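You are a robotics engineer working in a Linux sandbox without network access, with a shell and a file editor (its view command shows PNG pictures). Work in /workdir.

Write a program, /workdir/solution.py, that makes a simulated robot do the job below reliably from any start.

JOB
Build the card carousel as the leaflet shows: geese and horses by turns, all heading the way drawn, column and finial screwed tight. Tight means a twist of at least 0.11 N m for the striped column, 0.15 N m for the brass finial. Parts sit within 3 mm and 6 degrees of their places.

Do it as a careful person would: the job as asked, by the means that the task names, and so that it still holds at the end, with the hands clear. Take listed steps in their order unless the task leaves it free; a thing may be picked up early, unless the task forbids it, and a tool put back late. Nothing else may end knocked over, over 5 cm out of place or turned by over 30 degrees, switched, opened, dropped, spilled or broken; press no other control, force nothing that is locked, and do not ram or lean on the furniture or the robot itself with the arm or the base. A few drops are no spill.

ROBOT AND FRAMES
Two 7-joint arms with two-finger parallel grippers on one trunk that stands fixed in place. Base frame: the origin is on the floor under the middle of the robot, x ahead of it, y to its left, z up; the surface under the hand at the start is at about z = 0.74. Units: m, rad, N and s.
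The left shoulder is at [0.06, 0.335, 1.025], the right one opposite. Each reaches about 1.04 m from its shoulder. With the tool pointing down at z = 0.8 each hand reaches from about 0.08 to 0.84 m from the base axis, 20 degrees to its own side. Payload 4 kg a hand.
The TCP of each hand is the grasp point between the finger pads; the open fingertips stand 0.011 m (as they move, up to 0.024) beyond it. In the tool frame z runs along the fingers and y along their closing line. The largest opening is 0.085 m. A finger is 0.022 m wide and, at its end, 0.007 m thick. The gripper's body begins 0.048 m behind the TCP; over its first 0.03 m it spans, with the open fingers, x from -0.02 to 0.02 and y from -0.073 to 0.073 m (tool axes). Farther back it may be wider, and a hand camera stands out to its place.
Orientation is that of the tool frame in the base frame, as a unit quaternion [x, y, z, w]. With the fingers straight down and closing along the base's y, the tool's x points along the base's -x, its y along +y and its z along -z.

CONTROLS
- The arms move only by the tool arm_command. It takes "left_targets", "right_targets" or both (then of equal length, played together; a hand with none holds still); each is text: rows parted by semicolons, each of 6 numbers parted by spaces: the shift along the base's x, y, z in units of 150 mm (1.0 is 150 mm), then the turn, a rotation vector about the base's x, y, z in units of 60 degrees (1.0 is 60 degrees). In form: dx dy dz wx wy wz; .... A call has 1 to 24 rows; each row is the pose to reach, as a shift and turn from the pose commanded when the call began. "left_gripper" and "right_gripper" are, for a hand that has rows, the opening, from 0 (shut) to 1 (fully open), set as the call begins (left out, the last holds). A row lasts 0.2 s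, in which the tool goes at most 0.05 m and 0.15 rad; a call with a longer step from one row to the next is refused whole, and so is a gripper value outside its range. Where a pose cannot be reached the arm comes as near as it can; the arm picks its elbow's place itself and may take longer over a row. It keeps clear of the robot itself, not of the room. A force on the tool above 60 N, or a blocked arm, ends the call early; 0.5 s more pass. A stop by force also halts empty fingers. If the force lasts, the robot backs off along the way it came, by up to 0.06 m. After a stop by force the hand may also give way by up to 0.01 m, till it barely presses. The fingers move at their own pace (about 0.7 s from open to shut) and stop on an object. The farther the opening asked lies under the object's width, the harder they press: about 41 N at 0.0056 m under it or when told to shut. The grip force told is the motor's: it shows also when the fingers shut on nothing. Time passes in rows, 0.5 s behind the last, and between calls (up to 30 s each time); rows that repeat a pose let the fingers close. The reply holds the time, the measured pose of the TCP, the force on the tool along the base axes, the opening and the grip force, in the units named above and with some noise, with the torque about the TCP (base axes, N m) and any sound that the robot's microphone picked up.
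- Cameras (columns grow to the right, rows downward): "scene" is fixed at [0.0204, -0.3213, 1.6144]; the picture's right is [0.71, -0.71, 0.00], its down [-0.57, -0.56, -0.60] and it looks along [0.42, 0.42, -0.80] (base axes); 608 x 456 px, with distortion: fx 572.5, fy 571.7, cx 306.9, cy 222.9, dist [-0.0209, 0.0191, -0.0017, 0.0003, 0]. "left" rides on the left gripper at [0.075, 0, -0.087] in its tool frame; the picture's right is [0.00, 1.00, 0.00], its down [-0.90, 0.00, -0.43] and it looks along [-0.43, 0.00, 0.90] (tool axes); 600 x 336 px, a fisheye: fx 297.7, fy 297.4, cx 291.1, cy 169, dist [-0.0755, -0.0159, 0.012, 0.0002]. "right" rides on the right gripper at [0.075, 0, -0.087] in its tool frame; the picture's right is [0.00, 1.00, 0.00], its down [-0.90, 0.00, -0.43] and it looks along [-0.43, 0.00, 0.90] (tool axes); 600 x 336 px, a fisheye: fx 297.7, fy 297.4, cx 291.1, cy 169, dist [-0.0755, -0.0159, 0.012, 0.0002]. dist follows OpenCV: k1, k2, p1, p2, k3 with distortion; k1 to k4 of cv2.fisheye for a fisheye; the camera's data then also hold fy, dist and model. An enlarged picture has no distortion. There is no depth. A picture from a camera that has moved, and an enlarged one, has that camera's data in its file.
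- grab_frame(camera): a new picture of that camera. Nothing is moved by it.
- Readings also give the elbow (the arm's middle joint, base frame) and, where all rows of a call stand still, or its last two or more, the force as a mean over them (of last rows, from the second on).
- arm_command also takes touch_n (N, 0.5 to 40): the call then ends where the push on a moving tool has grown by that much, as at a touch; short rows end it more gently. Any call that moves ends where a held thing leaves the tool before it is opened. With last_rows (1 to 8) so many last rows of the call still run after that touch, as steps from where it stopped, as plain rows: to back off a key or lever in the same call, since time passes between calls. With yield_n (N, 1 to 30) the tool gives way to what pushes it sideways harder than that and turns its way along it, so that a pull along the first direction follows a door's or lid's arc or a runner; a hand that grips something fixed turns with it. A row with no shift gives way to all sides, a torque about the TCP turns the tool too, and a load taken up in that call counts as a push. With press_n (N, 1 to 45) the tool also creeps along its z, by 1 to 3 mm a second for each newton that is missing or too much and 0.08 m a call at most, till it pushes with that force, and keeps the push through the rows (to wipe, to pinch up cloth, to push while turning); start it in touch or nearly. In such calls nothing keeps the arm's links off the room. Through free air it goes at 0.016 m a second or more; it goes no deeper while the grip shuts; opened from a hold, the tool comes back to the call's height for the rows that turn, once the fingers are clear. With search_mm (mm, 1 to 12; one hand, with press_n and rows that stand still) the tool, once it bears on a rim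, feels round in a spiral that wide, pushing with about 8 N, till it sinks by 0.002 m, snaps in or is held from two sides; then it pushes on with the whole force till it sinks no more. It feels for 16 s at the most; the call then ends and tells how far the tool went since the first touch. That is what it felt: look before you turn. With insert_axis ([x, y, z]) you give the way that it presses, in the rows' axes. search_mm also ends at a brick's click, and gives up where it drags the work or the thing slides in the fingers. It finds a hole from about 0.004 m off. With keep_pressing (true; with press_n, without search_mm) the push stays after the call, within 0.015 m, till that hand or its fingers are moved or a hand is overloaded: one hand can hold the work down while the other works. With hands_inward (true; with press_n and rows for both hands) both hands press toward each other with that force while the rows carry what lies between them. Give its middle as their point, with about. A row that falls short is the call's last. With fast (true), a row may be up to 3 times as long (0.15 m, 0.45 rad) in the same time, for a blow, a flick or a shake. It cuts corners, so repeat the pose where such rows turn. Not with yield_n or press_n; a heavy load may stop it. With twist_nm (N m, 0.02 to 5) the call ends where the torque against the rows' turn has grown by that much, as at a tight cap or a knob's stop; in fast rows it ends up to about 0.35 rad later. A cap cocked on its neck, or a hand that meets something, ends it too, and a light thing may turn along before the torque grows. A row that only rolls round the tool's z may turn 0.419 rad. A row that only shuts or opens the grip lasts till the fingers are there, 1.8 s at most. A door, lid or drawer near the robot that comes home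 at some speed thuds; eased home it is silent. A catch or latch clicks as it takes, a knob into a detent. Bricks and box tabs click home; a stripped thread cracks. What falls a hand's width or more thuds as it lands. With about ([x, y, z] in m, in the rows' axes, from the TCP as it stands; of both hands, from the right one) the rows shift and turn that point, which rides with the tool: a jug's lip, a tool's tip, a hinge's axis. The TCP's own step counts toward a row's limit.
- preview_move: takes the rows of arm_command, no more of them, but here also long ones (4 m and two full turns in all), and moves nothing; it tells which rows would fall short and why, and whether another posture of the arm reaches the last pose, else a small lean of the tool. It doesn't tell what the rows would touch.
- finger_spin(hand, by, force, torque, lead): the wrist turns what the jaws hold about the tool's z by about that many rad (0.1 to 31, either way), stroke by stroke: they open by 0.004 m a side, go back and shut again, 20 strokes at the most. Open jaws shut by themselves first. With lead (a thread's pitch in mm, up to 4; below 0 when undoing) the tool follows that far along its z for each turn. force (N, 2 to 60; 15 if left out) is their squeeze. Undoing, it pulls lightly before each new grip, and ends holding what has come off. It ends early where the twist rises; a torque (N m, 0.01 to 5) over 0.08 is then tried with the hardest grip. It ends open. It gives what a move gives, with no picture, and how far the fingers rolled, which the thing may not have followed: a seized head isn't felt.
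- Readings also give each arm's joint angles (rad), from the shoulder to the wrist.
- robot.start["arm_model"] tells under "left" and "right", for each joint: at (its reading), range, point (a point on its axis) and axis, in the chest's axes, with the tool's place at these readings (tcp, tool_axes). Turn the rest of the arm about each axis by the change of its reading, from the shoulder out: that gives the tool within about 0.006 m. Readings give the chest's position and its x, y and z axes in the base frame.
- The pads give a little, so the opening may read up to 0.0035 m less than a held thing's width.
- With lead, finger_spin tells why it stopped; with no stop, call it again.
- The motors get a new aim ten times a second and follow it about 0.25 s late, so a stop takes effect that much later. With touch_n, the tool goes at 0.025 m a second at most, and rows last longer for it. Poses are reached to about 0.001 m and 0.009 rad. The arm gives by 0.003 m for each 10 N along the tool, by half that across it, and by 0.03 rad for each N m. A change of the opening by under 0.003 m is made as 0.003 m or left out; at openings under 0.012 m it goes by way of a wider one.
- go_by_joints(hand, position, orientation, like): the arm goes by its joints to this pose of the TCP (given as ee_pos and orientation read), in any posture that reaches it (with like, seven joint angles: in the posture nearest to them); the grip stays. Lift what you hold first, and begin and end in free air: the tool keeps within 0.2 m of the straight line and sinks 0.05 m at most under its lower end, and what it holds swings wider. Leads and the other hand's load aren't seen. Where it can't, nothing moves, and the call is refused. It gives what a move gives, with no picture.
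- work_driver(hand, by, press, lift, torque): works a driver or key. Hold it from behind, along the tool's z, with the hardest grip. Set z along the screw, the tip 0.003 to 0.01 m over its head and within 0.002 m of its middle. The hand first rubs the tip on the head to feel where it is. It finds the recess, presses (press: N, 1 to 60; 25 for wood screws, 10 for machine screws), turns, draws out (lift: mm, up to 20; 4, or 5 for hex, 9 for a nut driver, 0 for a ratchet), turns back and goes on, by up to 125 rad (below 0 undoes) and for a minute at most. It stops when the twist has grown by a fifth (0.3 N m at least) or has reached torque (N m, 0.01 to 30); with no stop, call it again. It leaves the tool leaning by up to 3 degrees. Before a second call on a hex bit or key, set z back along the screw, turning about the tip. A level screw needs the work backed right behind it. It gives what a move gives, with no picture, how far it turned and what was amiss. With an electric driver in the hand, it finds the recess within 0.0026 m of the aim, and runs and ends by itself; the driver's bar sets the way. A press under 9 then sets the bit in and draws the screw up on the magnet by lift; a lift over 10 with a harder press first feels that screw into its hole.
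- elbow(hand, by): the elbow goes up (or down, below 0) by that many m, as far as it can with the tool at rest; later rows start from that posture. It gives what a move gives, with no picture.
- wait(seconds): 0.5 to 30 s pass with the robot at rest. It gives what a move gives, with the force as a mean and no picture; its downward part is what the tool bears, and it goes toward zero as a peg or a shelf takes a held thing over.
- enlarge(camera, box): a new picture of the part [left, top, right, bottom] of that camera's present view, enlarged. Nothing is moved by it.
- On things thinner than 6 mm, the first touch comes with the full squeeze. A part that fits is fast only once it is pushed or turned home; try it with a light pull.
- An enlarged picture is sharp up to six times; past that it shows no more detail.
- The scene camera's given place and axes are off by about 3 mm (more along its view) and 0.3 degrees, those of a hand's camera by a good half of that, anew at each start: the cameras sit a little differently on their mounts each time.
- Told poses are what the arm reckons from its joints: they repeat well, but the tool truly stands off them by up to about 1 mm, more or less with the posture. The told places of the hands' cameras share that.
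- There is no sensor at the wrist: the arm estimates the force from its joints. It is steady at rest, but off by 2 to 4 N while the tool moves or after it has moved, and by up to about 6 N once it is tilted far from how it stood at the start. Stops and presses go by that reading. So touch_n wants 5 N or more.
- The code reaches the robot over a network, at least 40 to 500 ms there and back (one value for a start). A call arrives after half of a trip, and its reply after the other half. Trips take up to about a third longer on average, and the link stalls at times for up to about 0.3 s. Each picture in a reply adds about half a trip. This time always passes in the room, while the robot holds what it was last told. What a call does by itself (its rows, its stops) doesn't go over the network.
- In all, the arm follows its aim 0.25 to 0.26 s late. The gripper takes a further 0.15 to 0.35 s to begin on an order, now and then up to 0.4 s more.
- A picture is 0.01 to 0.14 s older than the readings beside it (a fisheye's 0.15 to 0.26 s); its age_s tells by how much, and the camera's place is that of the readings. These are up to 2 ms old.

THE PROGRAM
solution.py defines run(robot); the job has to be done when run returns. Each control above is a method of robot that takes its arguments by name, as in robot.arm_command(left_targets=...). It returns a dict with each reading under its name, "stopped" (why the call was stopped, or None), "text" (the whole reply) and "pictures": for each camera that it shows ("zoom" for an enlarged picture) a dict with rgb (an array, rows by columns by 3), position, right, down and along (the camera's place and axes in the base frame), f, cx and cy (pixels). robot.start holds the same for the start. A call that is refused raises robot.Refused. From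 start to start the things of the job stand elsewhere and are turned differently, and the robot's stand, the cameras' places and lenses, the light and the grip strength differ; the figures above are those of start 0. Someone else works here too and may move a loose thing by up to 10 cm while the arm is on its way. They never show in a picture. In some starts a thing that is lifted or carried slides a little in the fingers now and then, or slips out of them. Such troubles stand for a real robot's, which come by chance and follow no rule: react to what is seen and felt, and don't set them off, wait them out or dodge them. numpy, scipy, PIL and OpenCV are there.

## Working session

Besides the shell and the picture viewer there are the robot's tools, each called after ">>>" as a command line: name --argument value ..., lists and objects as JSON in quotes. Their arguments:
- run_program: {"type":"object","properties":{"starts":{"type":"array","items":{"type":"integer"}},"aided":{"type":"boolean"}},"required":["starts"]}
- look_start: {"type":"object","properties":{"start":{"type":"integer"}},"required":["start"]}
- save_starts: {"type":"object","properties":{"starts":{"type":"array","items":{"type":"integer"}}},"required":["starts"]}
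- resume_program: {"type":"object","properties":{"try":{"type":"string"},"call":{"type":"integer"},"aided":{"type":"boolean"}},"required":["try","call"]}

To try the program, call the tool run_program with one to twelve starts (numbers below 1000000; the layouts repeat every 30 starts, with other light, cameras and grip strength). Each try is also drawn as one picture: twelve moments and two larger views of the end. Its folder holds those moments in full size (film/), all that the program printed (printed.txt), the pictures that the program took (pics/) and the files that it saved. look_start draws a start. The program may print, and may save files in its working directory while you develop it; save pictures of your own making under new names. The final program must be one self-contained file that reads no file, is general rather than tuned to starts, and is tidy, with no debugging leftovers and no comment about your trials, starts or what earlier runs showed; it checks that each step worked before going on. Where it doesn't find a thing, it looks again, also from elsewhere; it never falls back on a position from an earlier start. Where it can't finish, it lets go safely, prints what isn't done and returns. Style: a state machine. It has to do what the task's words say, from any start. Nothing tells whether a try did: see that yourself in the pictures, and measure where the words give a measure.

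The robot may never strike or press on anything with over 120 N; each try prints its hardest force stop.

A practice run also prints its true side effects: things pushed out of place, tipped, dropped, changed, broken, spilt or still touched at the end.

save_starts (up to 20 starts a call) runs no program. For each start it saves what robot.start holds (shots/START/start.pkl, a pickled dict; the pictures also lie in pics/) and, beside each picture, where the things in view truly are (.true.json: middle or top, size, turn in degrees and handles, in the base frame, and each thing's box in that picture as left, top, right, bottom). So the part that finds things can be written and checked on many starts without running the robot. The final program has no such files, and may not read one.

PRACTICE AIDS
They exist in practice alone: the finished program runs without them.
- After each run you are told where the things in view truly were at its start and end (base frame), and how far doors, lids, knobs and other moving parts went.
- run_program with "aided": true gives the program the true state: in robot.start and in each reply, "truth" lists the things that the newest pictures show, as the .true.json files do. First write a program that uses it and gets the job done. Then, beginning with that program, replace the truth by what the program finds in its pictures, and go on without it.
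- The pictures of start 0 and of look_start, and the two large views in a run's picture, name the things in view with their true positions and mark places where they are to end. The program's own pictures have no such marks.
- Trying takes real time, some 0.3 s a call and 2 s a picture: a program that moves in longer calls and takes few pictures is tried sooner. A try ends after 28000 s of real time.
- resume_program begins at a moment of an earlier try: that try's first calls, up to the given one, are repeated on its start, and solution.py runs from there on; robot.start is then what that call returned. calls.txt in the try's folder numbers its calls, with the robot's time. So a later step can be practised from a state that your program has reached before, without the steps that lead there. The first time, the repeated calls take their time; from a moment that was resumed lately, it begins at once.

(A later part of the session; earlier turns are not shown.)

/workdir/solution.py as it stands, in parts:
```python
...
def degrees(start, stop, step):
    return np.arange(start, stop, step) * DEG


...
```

>>> run_program --starts '[169,170,171,172,173]'

```text
start 169: the program ran to its end; ended at 2204 s after 1177 calls; force stops 0; side effects: none; picture: runs/091_start169/film.png
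truly, at the start (base frame, m): carousel base middle [0.603, -0.098, 0.78], turned -89.0 degrees; plastic washer middle [0.435, 0.033, 0.759], turned -89.0 degrees; carousel deck middle [0.407, 0.179, 0.762], turned 137.0 degrees; carousel goose middle [0.582, -0.253, 0.801], turned -89.0 degrees; carousel horse middle [0.584, -0.329, 0.801], turned -89.0 degrees; carousel goose middle [0.666, -0.401, 0.801], turned -89.0 degrees; carousel horse middle [0.662, -0.252, 0.801], turned -89.0 degrees; carousel goose middle [0.664, -0.326, 0.801], turned -89.0 degrees; carousel horse middle [0.586, -0.404, 0.801], turned -89.0 degrees; striped canopy middle [0.66, 0.193, 0.773], turned 12.0 degrees; pennant flag middle [0.475, -0.354, 0.777], turned -89.0 degrees; striped column middle [0.64, 0.038, 0.814], turned -89.0 degrees; brass finial middle [0.492, -0.219, 0.762], turned -76.0 degrees; carousel project board middle [0.548, -0.099, 0.751], turned -89.0 degrees; battery light bar middle [0.629, -0.665, 0.757], turned -90.0 degrees; tree layer middle [0.676, -0.665, 0.799], turned -90.0 degrees
truly, at the end (base frame, m): carousel base middle [0.603, -0.098, 0.78], turned -102.0 degrees; carousel deck middle [0.603, -0.098, 0.786], turned -176.0 degrees; carousel goose middle [0.56, -0.127, 0.824], turned -56.0 degrees; carousel horse middle [0.646, -0.068, 0.824], turned 122.0 degrees; carousel goose middle [0.6, -0.046, 0.824], turned -176.0 degrees; carousel horse middle [0.557, -0.075, 0.824], turned -116.0 degrees; carousel goose middle [0.65, -0.121, 0.824], turned 64.0 degrees; carousel horse middle [0.607, -0.15, 0.824], turned 4.0 degrees; striped canopy middle [0.603, -0.098, 0.896], turned -78.0 degrees; pennant flag middle [0.603, -0.111, 0.962],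 turned -89.0 degrees; striped column middle [0.603, -0.098, 0.865], turned 33.0 degrees; brass finial middle [0.603, -0.098, 0.933], turned -33.0 degrees; battery light bar middle [0.629, -0.665, 0.757], turned -90.0 degrees; tree layer middle [0.676, -0.665, 0.799], turned -90.0 degrees; scalloped mount middle [0.724, -0.665, 0.799], turned -90.0 degrees
The carousel is built.

start 170: the program ran to its end; ended at 1626 s after 1168 calls; force stops 0; side effects: none; picture: runs/091_start170/film.png
truly, at the start (base frame, m): carousel base middle [0.498, 0.026, 0.78], turned -90.0 degrees; plastic washer middle [0.333, 0.161, 0.759], turned -90.0 degrees; carousel deck middle [0.363, 0.281, 0.762], turned -90.0 degrees; carousel goose middle [0.473, -0.129, 0.801], turned -90.0 degrees; carousel horse middle [0.473, -0.205, 0.801], turned -90.0 degrees; carousel goose middle [0.553, -0.279, 0.801], turned -90.0 degrees; carousel horse middle [0.553, -0.13, 0.801], turned -90.0 degrees; carousel goose middle [0.553, -0.204, 0.801], turned -90.0 degrees; carousel horse middle [0.473, -0.28, 0.801], turned -90.0 degrees; striped canopy middle [0.557, 0.286, 0.773], turned 12.0 degrees; pennant flag middle [0.363, -0.227, 0.777], turned -90.0 degrees; striped column middle [0.642, 0.166, 0.755], turned 37.0 degrees; brass finial middle [0.314, -0.033, 0.762], turned 90.0 degrees; carousel project board middle [0.443, 0.026, 0.751], turned -90.0 degrees; carousel leaflet middle [0.785, 0.147, 0.873], turned -87.0 degrees; tree layer middle [0.576, -0.565, 0.799], turned -90.0 degrees
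truly, at the end (base frame, m): carousel base middle [0.497, 0.025, 0.78], turned -113.0 degrees; carousel deck middle [0.497, 0.026, 0.786], turned 148.0 degrees; carousel goose middle [0.445, 0.028, 0.824], turned -92.0 degrees; carousel horse middle [0.549, 0.024, 0.824], turned 88.0 degrees; carousel goose middle [0.522, -0.02, 0.824], turned 29.0 degrees; carousel horse middle [0.47, -0.019, 0.824], turned -32.0 degrees; carousel goose middle [0.525, 0.07, 0.824], turned 148.0 degrees; carousel horse middle [0.473, 0.072, 0.824], turned -152.0 degrees; striped canopy middle [0.497, 0.026, 0.896], turned -173.0 degrees; pennant flag middle [0.497, 0.012, 0.962], turned -90.0 degrees; striped column middle [0.497, 0.025, 0.865], turned 123.0 degrees; brass finial middle [0.497, 0.025, 0.933], turned -82.0 degrees; tree layer middle [0.576, -0.565, 0.799], turned -90.0 degrees; battery light bar middle [0.529, -0.565, 0.757], turned -90.0 degrees; scalloped mount middle [0.624, -0.565, 0.799], turned -90.0 degrees; grass layer middle [0.675, -0.565, 0.799], turned -90.0 degrees
PICK: the deck is not where it was seen
The carousel is built.

start 171: the program ran to its end; ended at 2270 s after 1307 calls; force stops 0; side effects: none; picture: runs/091_start171/film.png
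truly, at the start (base frame, m): carousel base middle [0.505, -0.041, 0.78], turned -92.0 degrees; plastic washer middle [0.346, 0.1, 0.759], turned -92.0 degrees; carousel deck middle [0.337, 0.22, 0.762], turned 16.0 degrees; carousel goose middle [0.474, -0.195, 0.801], turned -92.0 degrees; carousel horse middle [0.471, -0.27, 0.801], turned -92.0 degrees; carousel goose middle [0.548, -0.348, 0.801], turned -92.0 degrees; carousel horse middle [0.554, -0.198, 0.801], turned -92.0 degrees; carousel goose middle [0.551, -0.273, 0.801], turned -92.0 degrees; carousel horse middle [0.468, -0.345, 0.801], turned -92.0 degrees; striped canopy middle [0.542, 0.223, 0.773], turned -92.0 degrees; pennant flag middle [0.361, -0.288, 0.777], turned -92.0 degrees; striped column middle [0.637, 0.046, 0.755], turned 148.0 degrees; brass finial middle [0.399, -0.223, 0.762], turned 135.0 degrees; carousel project board middle [0.45, -0.039, 0.751], turned -92.0 degrees; carousel leaflet middle [0.776, -0.045, 0.873], turned -94.0 degrees
truly, at the end (base frame, m): carousel base middle [0.504, -0.037, 0.78], turned -104.0 degrees; carousel deck middle [0.504, -0.038, 0.786], turned 45.0 degrees; carousel goose middle [0.454, -0.051, 0.824], turned -75.0 degrees; carousel horse middle [0.491, -0.088, 0.824], turned -16.0 degrees; carousel goose middle [0.541, -0.074, 0.824], turned 46.0 degrees; carousel horse middle [0.555, -0.024, 0.824], turned 106.0 degrees; carousel goose middle [0.518, 0.013, 0.824], turned 166.0 degrees; carousel horse middle [0.468, -0.001, 0.824], turned -135.0 degrees; striped canopy middle [0.504, -0.037, 0.896], turned 155.0 degrees; pennant flag middle [0.504, -0.05, 0.962], turned -91.0 degrees; striped column middle [0.504, -0.037, 0.865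], turned 57.0 degrees; brass finial middle [0.504, -0.037, 0.933], turned -151.0 degrees; tree layer middle [0.576, -0.615, 0.799], turned -90.0 degrees; battery light bar middle [0.529, -0.615, 0.757], turned -90.0 degrees; scalloped mount middle [0.624, -0.615, 0.799], turned -90.0 degrees; grass layer middle [0.675, -0.615, 0.799], turned -90.0 degrees
MOUNT: the right arm did not get through: stopped in row 7 (right hand): the held thing left the tool; the commanded pose is now the measured one
PICK: the fingers did not close on the washer
MOUNT: the left arm did not get through: stopped in row 5 (left hand): the held thing left the tool; the commanded pose is now the measured one
The carousel is built.

start 172: the program ran to its end; ended at 1297 s after 920 calls; force stops 0; side effects: none; picture: runs/091_start172/film.png
truly, at the start (base frame, m): carousel base middle [0.503, 0.054, 0.78], turned -91.0 degrees; plastic washer middle [0.341, 0.191, 0.759], turned -91.0 degrees; carousel deck middle [0.322, 0.315, 0.762], turned 9.0 degrees; carousel goose middle [0.476, -0.101, 0.801], turned -91.0 degrees; carousel horse middle [0.475, -0.176, 0.801], turned -91.0 degrees; carousel goose middle [0.554, -0.252, 0.801], turned -91.0 degrees; carousel horse middle [0.556, -0.103, 0.801], turned -91.0 degrees; carousel goose middle [0.555, -0.177, 0.801], turned -91.0 degrees; carousel horse middle [0.474, -0.251, 0.801], turned -91.0 degrees; striped canopy middle [0.535, 0.318, 0.773], turned -91.0 degrees; pennant flag middle [0.365, -0.197, 0.777], turned -91.0 degrees; striped column middle [0.637, 0.246, 0.755], turned -97.0 degrees; brass finial middle [0.43, -0.122, 0.762], turned -170.0 degrees; carousel project board middle [0.448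, 0.054, 0.751], turned -91.0 degrees; carousel leaflet middle [0.794, -0.029, 0.873], turned -96.0 degrees
truly, at the end (base frame, m): carousel base middle [0.503, 0.055, 0.78], turned -110.0 degrees; carousel deck middle [0.503, 0.054, 0.786], turned -124.0 degrees; carousel goose middle [0.456, 0.031, 0.824], turned -64.0 degrees; carousel horse middle [0.5, 0.003, 0.824], turned -3.0 degrees; carousel goose middle [0.546, 0.025, 0.824], turned 58.0 degrees; carousel horse middle [0.459, 0.083, 0.824], turned -125.0 degrees; carousel goose middle [0.506, 0.106, 0.824], turned 176.0 degrees; carousel horse middle [0.55, 0.077, 0.824], turned 117.0 degrees; striped canopy middle [0.504, 0.055, 0.896], turned -52.0 degrees; pennant flag middle [0.502, 0.042, 0.962], turned -97.0 degrees; striped column middle [0.503, 0.055, 0.865], turned -155.0 degrees; brass finial middle [0.503, 0.055, 0.933], turned 115.0 degrees; tree layer middle [0.576, -0.515, 0.799], turned -90.0 degrees; battery light bar middle [0.529, -0.515, 0.757], turned -90.0 degrees; scalloped mount middle [0.624, -0.515, 0.799], turned -90.0 degrees; light box case middle [0.6, -0.72, 0.802], turned -90.0 degrees
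The carousel is built.

start 173: the program ran to its end; ended at 1979 s after 1252 calls; force stops 0; side effects: none; picture: runs/091_start173/film.png
truly, at the start (base frame, m): carousel base middle [0.499, -0.03, 0.78], turned -89.0 degrees; plastic washer middle [0.331, 0.101, 0.759], turned -89.0 degrees; carousel deck middle [0.313, 0.21, 0.762], turned 88.0 degrees; carousel goose middle [0.478, -0.185, 0.801], turned -89.0 degrees; carousel horse middle [0.48, -0.261, 0.801], turned -89.0 degrees; carousel goose middle [0.562, -0.333, 0.801], turned -89.0 degrees; carousel horse middle [0.558, -0.184, 0.801], turned -89.0 degrees; carousel goose middle [0.56, -0.258, 0.801], turned -89.0 degrees; carousel horse middle [0.482, -0.336, 0.801], turned -89.0 degrees; striped canopy middle [0.52, 0.236, 0.773], turned -89.0 degrees; pennant flag middle [0.371, -0.286, 0.777], turned -89.0 degrees; striped column middle [0.664, 0.07, 0.755], turned -16.0 degrees; brass finial middle [0.394, -0.155, 0.762], turned -177.0 degrees; carousel project board middle [0.444, -0.031, 0.751], turned -89.0 degrees; carousel leaflet middle [0.797, 0.01, 0.873], turned -95.0 degrees; tree layer middle [0.576, -0.615, 0.799], turned -90.0 degrees
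truly, at the end (base frame, m): carousel base middle [0.501, -0.029, 0.78], turned -110.0 degrees; carousel deck middle [0.501, -0.029, 0.786], turned 42.0 degrees; carousel goose middle [0.45, -0.04, 0.824], turned -78.0 degrees; carousel horse middle [0.485, -0.079, 0.824], turned -19.0 degrees; carousel goose middle [0.536, -0.068, 0.824], turned 42.0 degrees; carousel horse middle [0.552, -0.018, 0.824], turned 102.0 degrees; carousel goose middle [0.517, 0.02, 0.824], turned 162.0 degrees; carousel horse middle [0.466, 0.009, 0.824], turned -138.0 degrees; striped canopy middle [0.501, -0.029, 0.896], turned -45.0 degrees; pennant flag middle [0.501, -0.042, 0.962], turned -89.0 degrees; striped column middle [0.501, -0.029, 0.865], turned 83.0 degrees; brass finial middle [0.501, -0.029, 0.933], turned 95.0 degrees; tree layer middle [0.576, -0.615, 0.799], turned -90.0 degrees; battery light bar middle [0.529, -0.615, 0.757], turned -90.0 degrees; scalloped mount middle [0.624, -0.615, 0.799], turned -90.0 degrees; grass layer middle [0.675, -0.615, 0.799], turned -90.0 degrees
PICK: the deck is not where it was seen
MOUNT: the right arm did not get through: stopped in row 7 (right hand): the held thing left the tool; the commanded pose is now the measured one
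MOUNT: the left arm did not get through: stopped in row 4 (left hand): the held thing left the tool; the commanded pose is now the measured one
The carousel is built.
```

>>> run_program --starts '[175,176,177,178,179]'

```text
start 175: the program ran to its end; ended at 1630 s after 1026 calls; force stops 0; side effects: none; picture: runs/092_start175/film.png
truly, at the start (base frame, m): carousel base middle [0.578, -0.094, 0.78], turned -89.0 degrees; plastic washer middle [0.411, 0.038, 0.759], turned -89.0 degrees; carousel deck middle [0.438, 0.158, 0.762], turned -89.0 degrees; carousel goose middle [0.556, -0.25, 0.801], turned -89.0 degrees; carousel horse middle [0.557, -0.325, 0.801], turned -89.0 degrees; carousel goose middle [0.639, -0.398, 0.801], turned -89.0 degrees; carousel horse middle [0.636, -0.248, 0.801], turned -89.0 degrees; carousel goose middle [0.637, -0.323, 0.801], turned -89.0 degrees; carousel horse middle [0.559, -0.4, 0.801], turned -89.0 degrees; striped canopy middle [0.6, 0.171, 0.773], turned -89.0 degrees; pennant flag middle [0.448, -0.35, 0.777], turned -89.0 degrees; striped column middle [0.616, 0.041, 0.814], turned -89.0 degrees; brass finial middle [0.429, -0.26, 0.762], turned -122.0 degrees; tree layer middle [0.626, -0.665, 0.799], turned -90.0 degrees; scalloped mount middle [0.674, -0.665, 0.799], turned -90.0 degrees; carousel project board middle [0.523, -0.095, 0.751], turned -89.0 degrees
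truly, at the end (base frame, m): carousel base middle [0.576, -0.093, 0.78], turned -113.0 degrees; carousel deck middle [0.577, -0.094, 0.786], turned 129.0 degrees; carousel goose middle [0.528, -0.075, 0.824], turned -111.0 degrees; carousel horse middle [0.625, -0.113, 0.824], turned 69.0 degrees; carousel goose middle [0.585, -0.145, 0.824], turned 9.0 degrees; carousel horse middle [0.536, -0.126, 0.824], turned -51.0 degrees; carousel goose middle [0.617, -0.061, 0.824], turned 129.0 degrees; carousel horse middle [0.569, -0.042, 0.824], turned -171.0 degrees; striped canopy middle [0.577, -0.093, 0.896], turned 180.0 degrees; pennant flag middle [0.576, -0.107, 0.962], turned -89.0 degrees; striped column middle [0.576, -0.093, 0.865], turned -67.0 degrees; brass finial middle [0.576, -0.093, 0.933], turned -88.0 degrees; tree layer middle [0.626, -0.665, 0.799], turned -90.0 degrees; battery light bar middle [0.579, -0.665, 0.757], turned -90.0 degrees; scalloped mount middle [0.674, -0.665, 0.799], turned -90.0 degrees; grass layer middle [0.725, -0.665, 0.799], turned -90.0 degrees
The carousel is built.

start 176: the program ran to its end; ended at 1594 s after 977 calls; force stops 0; side effects: none; picture: runs/092_start176/film.png
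truly, at the start (base frame, m): carousel base middle [0.624, -0.079, 0.78], turned -91.0 degrees; plastic washer middle [0.46, 0.057, 0.759], turned -91.0 degrees; carousel deck middle [0.492, 0.177, 0.762], turned -91.0 degrees; carousel goose middle [0.597, -0.234, 0.801], turned -91.0 degrees; carousel horse middle [0.596, -0.309, 0.801], turned -91.0 degrees; carousel goose middle [0.675, -0.385, 0.801], turned -91.0 degrees; carousel horse middle [0.677, -0.235, 0.801], turned -91.0 degrees; carousel goose middle [0.676, -0.31, 0.801], turned -91.0 degrees; carousel horse middle [0.595, -0.384, 0.801], turned -91.0 degrees; striped canopy middle [0.654, 0.185, 0.773], turned -91.0 degrees; pennant flag middle [0.486, -0.331, 0.777], turned -91.0 degrees; striped column middle [0.735, 0.065, 0.764], turned 0.0 degrees; brass finial middle [0.445, -0.215, 0.762], turned 32.0 degrees; carousel project board middle [0.569, -0.079, 0.751], turned -91.0 degrees
truly, at the end (base frame, m): carousel base middle [0.626, -0.073, 0.78], turned -148.0 degrees; carousel deck middle [0.627, -0.073, 0.786], turned 168.0 degrees; carousel goose middle [0.588, -0.038, 0.824], turned -132.0 degrees; carousel horse middle [0.665, -0.108, 0.824], turned 49.0 degrees; carousel goose middle [0.616, -0.124, 0.824], turned -13.0 degrees; carousel horse middle [0.575, -0.09, 0.824], turned -72.0 degrees; carousel goose middle [0.677, -0.057, 0.824], turned 108.0 degrees; carousel horse middle [0.639, -0.019, 0.824], turned 168.0 degrees; striped canopy middle [0.626, -0.073, 0.896], turned -76.0 degrees; pennant flag middle [0.623, -0.086, 0.962], turned -106.0 degrees; striped column middle [0.626, -0.073, 0.865], turned -180.0 degrees; brass finial middle [0.626, -0.073, 0.933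], turned -47.0 degrees; battery light bar middle [0.629, -0.665, 0.757], turned -90.0 degrees; tree layer middle [0.676, -0.665, 0.799], turned -90.0 degrees; scalloped mount middle [0.724, -0.665, 0.799], turned -90.0 degrees
Not done: horse

start 177: the program ran to its end; ended at 1373 s after 991 calls; force stops 0; side effects: none; picture: runs/092_start177/film.png
truly, at the start (base frame, m): carousel base middle [0.507, 0.015, 0.78], turned -89.0 degrees; plastic washer middle [0.341, 0.149, 0.759], turned -89.0 degrees; carousel deck middle [0.318, 0.284, 0.762], turned 19.0 degrees; carousel goose middle [0.483, -0.14, 0.801], turned -89.0 degrees; carousel horse middle [0.484, -0.215, 0.801], turned -89.0 degrees; carousel goose middle [0.565, -0.289, 0.801], turned -89.0 degrees; carousel horse middle [0.563, -0.14, 0.801], turned -89.0 degrees; carousel goose middle [0.564, -0.214, 0.801], turned -89.0 degrees; carousel horse middle [0.485, -0.29, 0.801], turned -89.0 degrees; striped canopy middle [0.576, 0.284, 0.773], turned -6.0 degrees; pennant flag middle [0.374, -0.239, 0.777], turned -89.0 degrees; striped column middle [0.678, 0.054, 0.755], turned -165.0 degrees; brass finial middle [0.399, -0.115, 0.762], turned 125.0 degrees; carousel project board middle [0.452, 0.015, 0.751], turned -89.0 degrees; tree layer middle [0.576, -0.565, 0.799], turned -90.0 degrees; carousel leaflet middle [0.808, 0.031, 0.873], turned -92.0 degrees
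truly, at the end (base frame, m): carousel base middle [0.509, 0.018, 0.78], turned -107.0 degrees; carousel deck middle [0.509, 0.018, 0.786], turned 15.0 degrees; carousel goose middle [0.471, -0.018, 0.824], turned -45.0 degrees; carousel horse middle [0.458, 0.032, 0.824], turned -105.0 degrees; carousel goose middle [0.495, 0.069, 0.824], turned -165.0 degrees; carousel horse middle [0.545, 0.055, 0.824], turned 135.0 degrees; carousel goose middle [0.559, 0.005, 0.824], turned 75.0 degrees; carousel horse middle [0.522, -0.032, 0.824], turned 14.0 degrees; striped canopy middle [0.509, 0.018, 0.896], turned -177.0 degrees; pennant flag middle [0.51, 0.004, 0.961], turned -86.0 degrees; striped column middle [0.509, 0.018, 0.865], turned -54.0 degrees; brass finial middle [0.509, 0.018, 0.933], turned -52.0 degrees; tree layer middle [0.576, -0.565, 0.799], turned -90.0 degrees; battery light bar middle [0.529, -0.565, 0.757], turned -90.0 degrees; scalloped mount middle [0.624, -0.565, 0.799], turned -90.0 degrees; grass layer middle [0.675, -0.565, 0.799], turned -90.0 degrees
CALIBRATE: the left camera's views of the base do not agree
The carousel is built.

start 178: the program ran to its end; ended at 1612 s after 1061 calls; force stops 0; side effects: none; picture: runs/092_start178/film.png
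truly, at the start (base frame, m): carousel base middle [0.545, 0.009, 0.78], turned -90.0 degrees; plastic washer middle [0.38, 0.144, 0.759], turned -90.0 degrees; carousel deck middle [0.373, 0.3, 0.762], turned -10.0 degrees; carousel goose middle [0.52, -0.146, 0.801], turned -90.0 degrees; carousel horse middle [0.52, -0.221, 0.801], turned -90.0 degrees; carousel goose middle [0.6, -0.296, 0.801], turned -90.0 degrees; carousel horse middle [0.6, -0.146, 0.801], turned -90.0 degrees; carousel goose middle [0.6, -0.221, 0.801], turned -90.0 degrees; carousel horse middle [0.52, -0.296, 0.801], turned -90.0 degrees; striped canopy middle [0.572, 0.274, 0.773], turned -90.0 degrees; pennant flag middle [0.41, -0.244, 0.777], turned -90.0 degrees; striped column middle [0.74, 0.135, 0.755], turned 176.0 degrees; brass finial middle [0.404, -0.027, 0.762], turned 147.0 degrees; carousel project board middle [0.49, 0.009, 0.751], turned -90.0 degrees; tree layer middle [0.626, -0.565, 0.799], turned -90.0 degrees; battery light bar middle [0.579, -0.565, 0.757], turned -90.0 degrees
truly, at the end (base frame, m): carousel base middle [0.546, 0.011, 0.78], turned -101.0 degrees; carousel deck middle [0.546, 0.011, 0.786], turned 4.0 degrees; carousel goose middle [0.502, -0.017, 0.824], turned -56.0 degrees; carousel horse middle [0.549, -0.04, 0.824], turned 4.0 degrees; carousel goose middle [0.592, -0.012, 0.824], turned 64.0 degrees; carousel horse middle [0.499, 0.034, 0.824], turned -115.0 degrees; carousel goose middle [0.542, 0.063, 0.824], turned -176.0 degrees; carousel horse middle [0.589, 0.04, 0.824], turned 125.0 degrees; striped canopy middle [0.547, 0.012, 0.896], turned 173.0 degrees; pennant flag middle [0.547, -0.001, 0.962], turned -89.0 degrees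; striped column middle [0.546, 0.011, 0.865], turned -85.0 degrees; brass finial middle [0.546, 0.011, 0.933], turned 174.0 degrees; tree layer middle [0.626, -0.565, 0.799], turned -90.0 degrees; battery light bar middle [0.579, -0.565, 0.757], turned -90.0 degrees; scalloped mount middle [0.674, -0.565, 0.799], turned -90.0 degrees; grass layer middle [0.725, -0.565, 0.799], turned -90.0 degrees
The carousel is built.

start 179: the program ran to its end; ended at 1287 s after 905 calls; force stops 0; side effects: none; picture: runs/092_start179/film.png
truly, at the start (base frame, m): carousel base middle [0.447, -0.073, 0.78], turned -88.0 degrees; plastic washer middle [0.277, 0.056, 0.759], turned -88.0 degrees; carousel deck middle [0.303, 0.177, 0.762], turned -88.0 degrees; carousel goose middle [0.427, -0.229, 0.801], turned -88.0 degrees; carousel horse middle [0.429, -0.304, 0.801], turned -88.0 degrees; carousel goose middle [0.512, -0.376, 0.801], turned -88.0 degrees; carousel horse middle [0.507, -0.226, 0.801], turned -88.0 degrees; carousel goose middle [0.509, -0.301, 0.801], turned -88.0 degrees; carousel horse middle [0.432, -0.379, 0.801], turned -88.0 degrees; striped canopy middle [0.477, 0.182, 0.773], turned 91.0 degrees; pennant flag middle [0.32, -0.33, 0.777], turned -88.0 degrees; striped column middle [0.482, 0.063, 0.814], turned -88.0 degrees; brass finial middle [0.365, -0.23, 0.762], turned 119.0 degrees; carousel leaflet middle [0.719, -0.168, 0.873], turned -86.0 degrees; carousel project board middle [0.392, -0.075, 0.751], turned -88.0 degrees; tree layer middle [0.526, -0.665, 0.799], turned -90.0 degrees
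truly, at the end (base frame, m): carousel base middle [0.446, -0.073, 0.78], turned -94.0 degrees; carousel deck middle [0.446, -0.074, 0.786], turned -153.0 degrees; carousel goose middle [0.473, -0.03, 0.824], turned 146.0 degrees; carousel horse middle [0.498, -0.076, 0.824], turned 87.0 degrees; carousel goose middle [0.47, -0.12, 0.824], turned 27.0 degrees; carousel horse middle [0.418, -0.118, 0.824], turned -33.0 degrees; carousel goose middle [0.394, -0.071, 0.824], turned -92.0 degrees; carousel horse middle [0.422, -0.028, 0.824], turned -153.0 degrees; striped canopy middle [0.446, -0.073, 0.896], turned 1.0 degrees; pennant flag middle [0.446, -0.086, 0.962], turned -89.0 degrees; striped column middle [0.446, -0.073, 0.865], turned -167.0 degrees; brass finial middle [0.446, -0.073, 0.933], turned 51.0 degrees; tree layer middle [0.526, -0.665, 0.799], turned -90.0 degrees; battery light bar middle [0.479, -0.665, 0.757], turned -90.0 degrees; scalloped mount middle [0.574, -0.665, 0.799], turned -90.0 degrees; grass layer middle [0.625, -0.665, 0.799], turned -90.0 degrees
The carousel is built.
```

```bash
cd /workdir && cat src/*.py | cmp - solution.py && echo same && cat > /tmp/chk.py <<'E'
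import numpy as np
D={
169:((.603,-.098,-176),(-89,-102),[('g',.56,-.127,-56),('h',.646,-.068,122),('g',.6,-.046,-176),('h',.557,-.075,-116),('g',.65,-.121,64),('h',.607,-.15,4)]),
170:((.497,.026,148),(-90,-113),[('g',.445,.028,-92),('h',.549,.024,88),('g',.522,-.02,29),('h',.47,-.019,-32),('g',.525,.07,148),('h',.473,.072,-152)]),
171:((.504,-.038,45),(-92,-104),[('g',.454,-.051,-75),('h',.491,-.088,-16),('g',.541,-.074,46),('h',.555,-.024,106),('g',.518,.013,166),('h',.468,-.001,-135)]),
172:((.503,.054,-124),(-91,-110),[('g',.456,.031,-64),('h',.5,.003,-3),('g',.546,.025,58),('h',.459,.083,-125),('g',.506,.106,176),('h',.55,.077,117)]),
173:((.501,-.029,42),(-89,-110),[('g',.45,-.04,-78),('h',.485,-.079,-19),('g',.536,-.068,42),('h',.552,-.018,102),('g',.517,.02,162),('h',.466,.009,-138)]),
175:((.577,-.094,129),(-89,-113),[('g',.528,-.075,-111),('h',.625,-.113,69),('g',.585,-.145,9),('h',.536,-.126,-51),('g',.617,-.061,129),('h',.569,-.042,-171)]),
176:((.627,-.073,168),(-91,-148),[('g',.588,-.038,-132),('h',.665,-.108,49),('g',.616,-.124,-13),('h',.575,-.09,-72),('g',.677,-.057,108),('h',.639,-.019,168)]),
177:((.509,.018,15),(-89,-107),[('g',.471,-.018,-45),('h',.458,.032,-105),('g',.495,.069,-165),('h',.545,.055,135),('g',.559,.005,75),('h',.522,-.032,14)]),
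178:((.546,.011,4),(-90,-101),[('g',.502,-.017,-56),('h',.549,-.04,4),('g',.592,-.012,64),('h',.499,.034,-115),('g',.542,.063,-176),('h',.589,.04,125)]),
179:((.446,-.074,-153),(-88,-94),[('g',.473,-.03,146),('h',.498,-.076,87),('g',.47,-.12,27),('h',.418,-.118,-33),('g',.394,-.071,-92),('h',.422,-.028,-153)]),
}
w=lambda a:(a+180)%360-180
for s,((x,y,t),(b0,b1),F) in D.items():
    rows=[]
    for k,fx,fy,ft in F:
        a=np.degrees(np.arctan2(fy-y,fx-x)); n=round(w(a+90-t)/60)
        sa=np.radians(t-90+60*n)
        rows.append((n%6,k,1e3*np.hypot(fx-x-.052*np.cos(sa),fy-y-.052*np.sin(sa)),w(ft-t-60*n)))
    rows.sort()
    print(s,''.join(r[1] for r in rows),'max off %.1f mm'%max(r[2] for r in rows),'max turn %d'%max(abs(r[3]) for r in rows),'base turned',w(b1-b0))
E
python /tmp/chk.py; for d in runs/091_start1{69,70,71,72,73} runs/092_start17{5,6,7,8,9}; do echo "== $d"; grep -n "twist_nm\|finger_spin" $d/calls.txt | sed 's/_targets[^a-z]*//g' | cut -c1-170 | tail -2; done; grep -n -i "tight\|snug\|twist" solution.py | head -40
```

```text
same
169 ghghgh max off 0.9 mm max turn 2 base turned -13
170 ghghgh max off 1.1 mm max turn 1 base turned -23
171 ghghgh max off 0.9 mm max turn 1 base turned -12
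172 hghghg max off 1.1 mm max turn 2 base turned -19
173 ghghgh max off 0.7 mm max turn 1 base turned -21
175 ghghgh max off 0.9 mm max turn 0 base turned -24
176 hghghg max off 3.4 mm max turn 1 base turned -57
177 hghghg max off 1.5 mm max turn 1 base turned -18
178 hghghg max off 1.4 mm max turn 1 base turned -11
179 hghghg max off 1.4 mm max turn 1 base turned -6
== runs/091_start169
== runs/091_start170
== runs/091_start171
== runs/091_start172
== runs/091_start173
== runs/092_start175
== runs/092_start176
== runs/092_start177
== runs/092_start178
== runs/092_start179
867:    twist: float = 0.0                  # the least twist that counts as tight, in N m
870:    signs: int = 0                      # how many signs of tightness it takes
874:        self.thread = THREAD_LENGTH if self.twist else 0.0
984:    socket=shaft_shape, mouth=SPINDLE_TOP, twist=0.11, run_down=1068 * DEG, home=1086 * DEG, signs=6)
1008:    socket=shaft_shape, mouth=ROD_TOP, twist=0.15, run_down=1125 * DEG, home=1175 * DEG, signs=3)
1314:    tight: bool = False
1614:def tightness(gap, least, easy):
1754:        return tightness(gap, 0.5 * MM, 14 * MM) + 2 * MM / (gap + 0.1 * MM) + 1.5 * bumps
1806:                cramped = tightness(self.room.gap(steep.point(hand_surface(20 * MM)), [part]), 4 * MM, 20 * MM)
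1832:            return hidden + tightness(self.room.gap(pose.point(self.pilot.bulk(hand))), 15 * MM, 30 * MM)
1861:                           lambda pose: tightness(self.room.gap(pose.point(points)), 18 * MM, 25 * MM),
2169:STROKE, SNUG, PRESS = 188 * DEG, 8 * DEG, 4.0
2214:            return State.UNSCREW if self.part.kind.twist else State.PICK
2217:            return State.SCREW if self.part.kind.twist and not self.part.tight else State.CHECK
2338:        """Turns the part clockwise, stroke by stroke, until it is down its thread and feels tight.
2340:        The twist is felt only roughly and the base may turn along, so one sign of tightness is not trusted alone.
2341:        Signs are the stops and twists of the last strokes, and each quarter turn to spare.
2345:        hand, grip = self.reach_to_turn(part, -STROKE - 2 * SNUG)
2352:            turned, stops, twist = self.stroke(hand, grip, np.clip(ahead, last, STROKE), brisk=ahead > last)
2354:            signs.append(stops + sum(twist > share * kind.twist for share in (1.15, 2, 3)))
2359:                    hand, grip = self.reach_to_turn(part, -SNUG)
2361:                hand.roll(-SNUG, 0.04)  # without the push, which relieves the thread
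2363:                part.pose, part.tight = Pose(at_height(self.room.carousel.p, kind.seat), part.pose.R), True
2369:        raise Trouble(f"the {kind.name} does not get tight")
2376:            if not part.tight:
2416:        if self.room.mounted(FINIAL)[0].tight:
2558:        """Grips, turns clockwise and lets go; returns the turn, how often a twist stopped it, and the last twist.
2560:        Pressing down keeps the base from turning along. A stop by twist turns the hand back a little,
2569:        while stops < 3 and turned() < angle - 2 * SNUG:
2570:            if not hand.roll(turned() - angle, step, press_n=PRESS, twist_nm=limit):
2572:            hand.roll(-SNUG, 0.04, press_n=PRESS)
```

View /workdir/runs/092_start176/film.png

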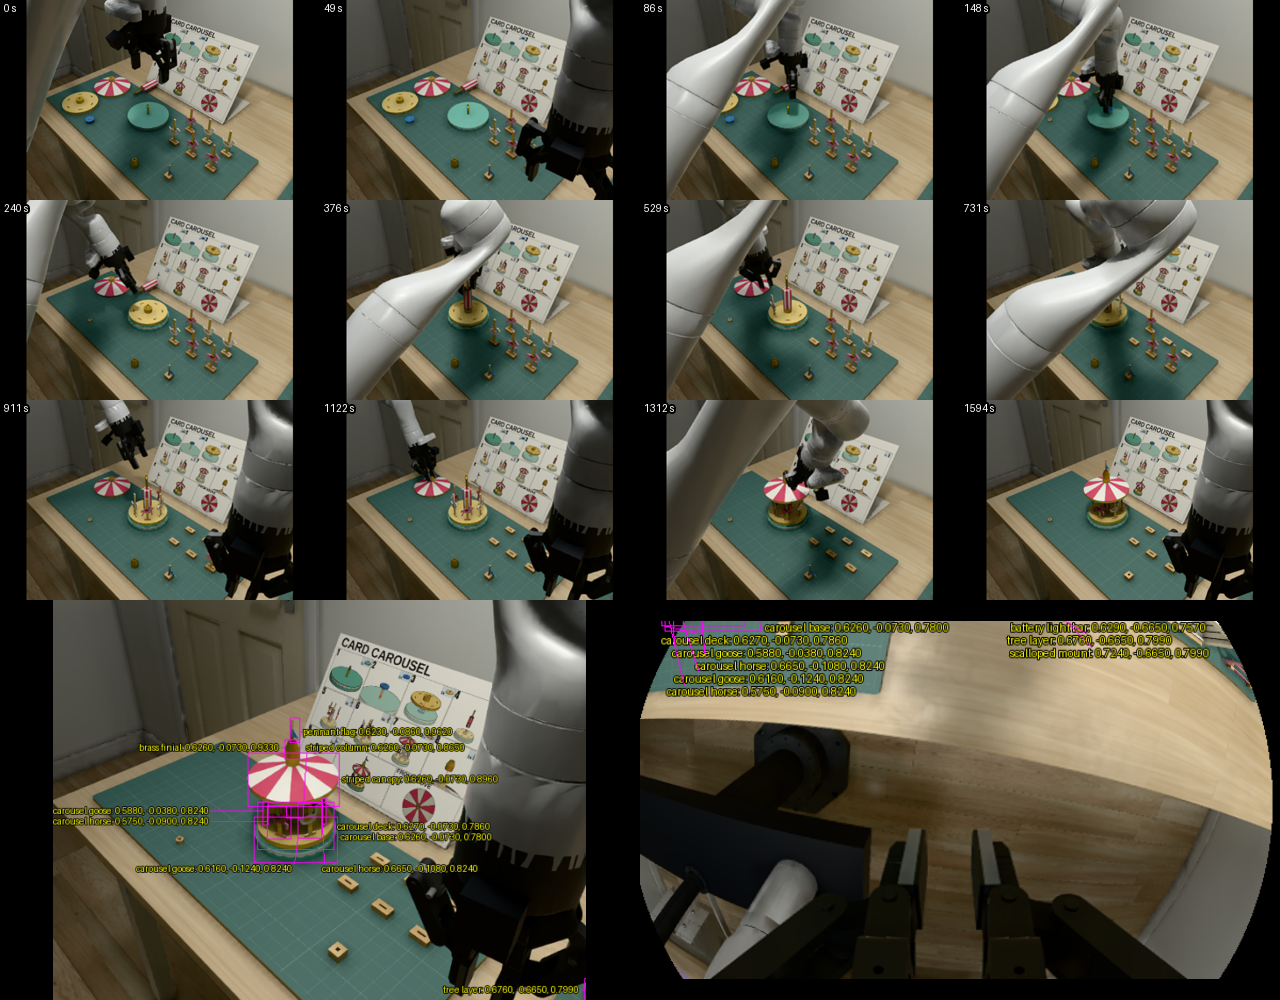

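View /workdir/runs/091_start171/film.png

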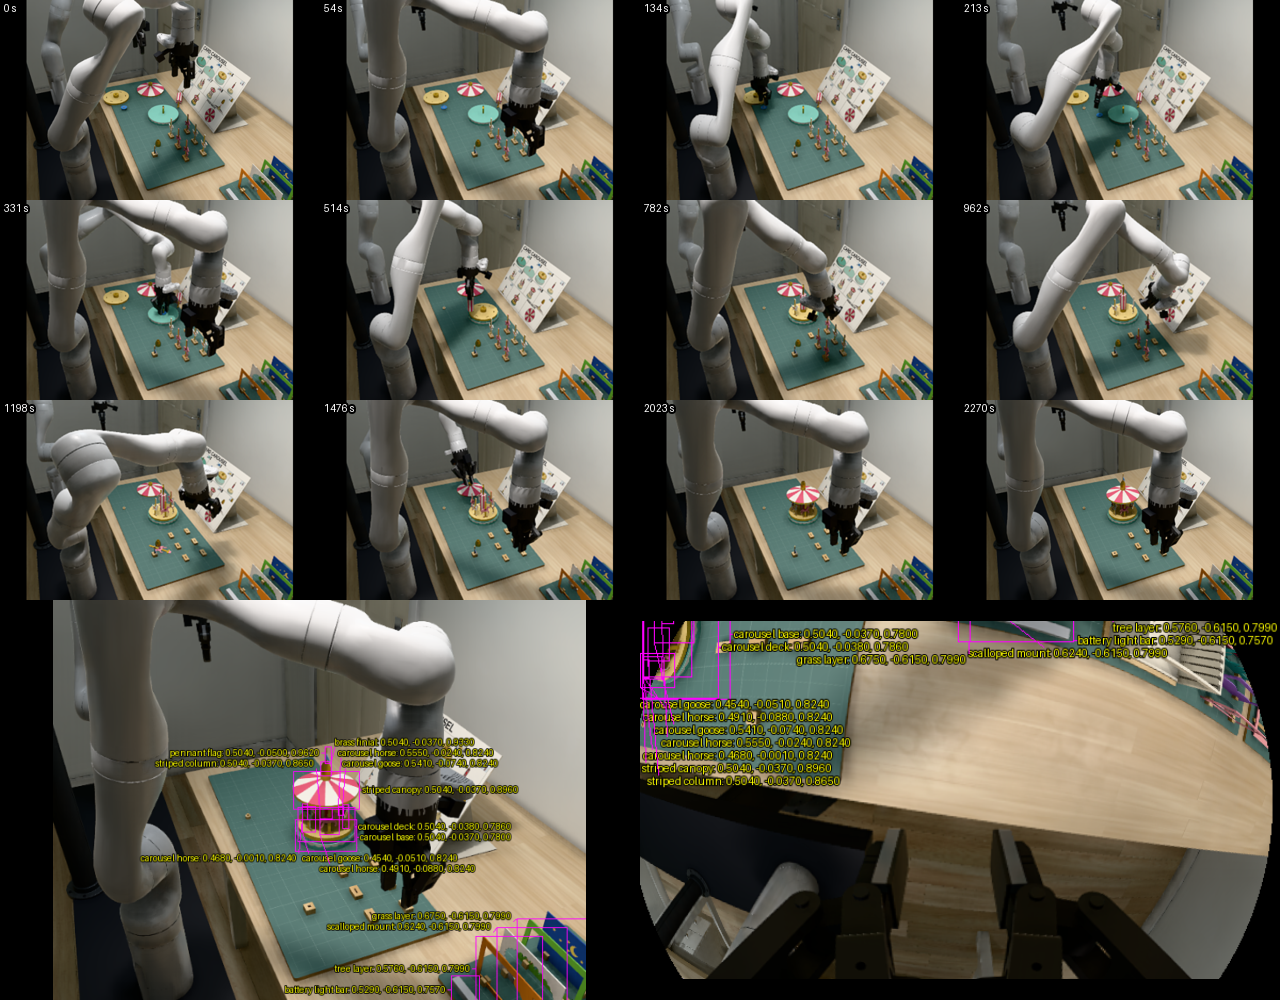

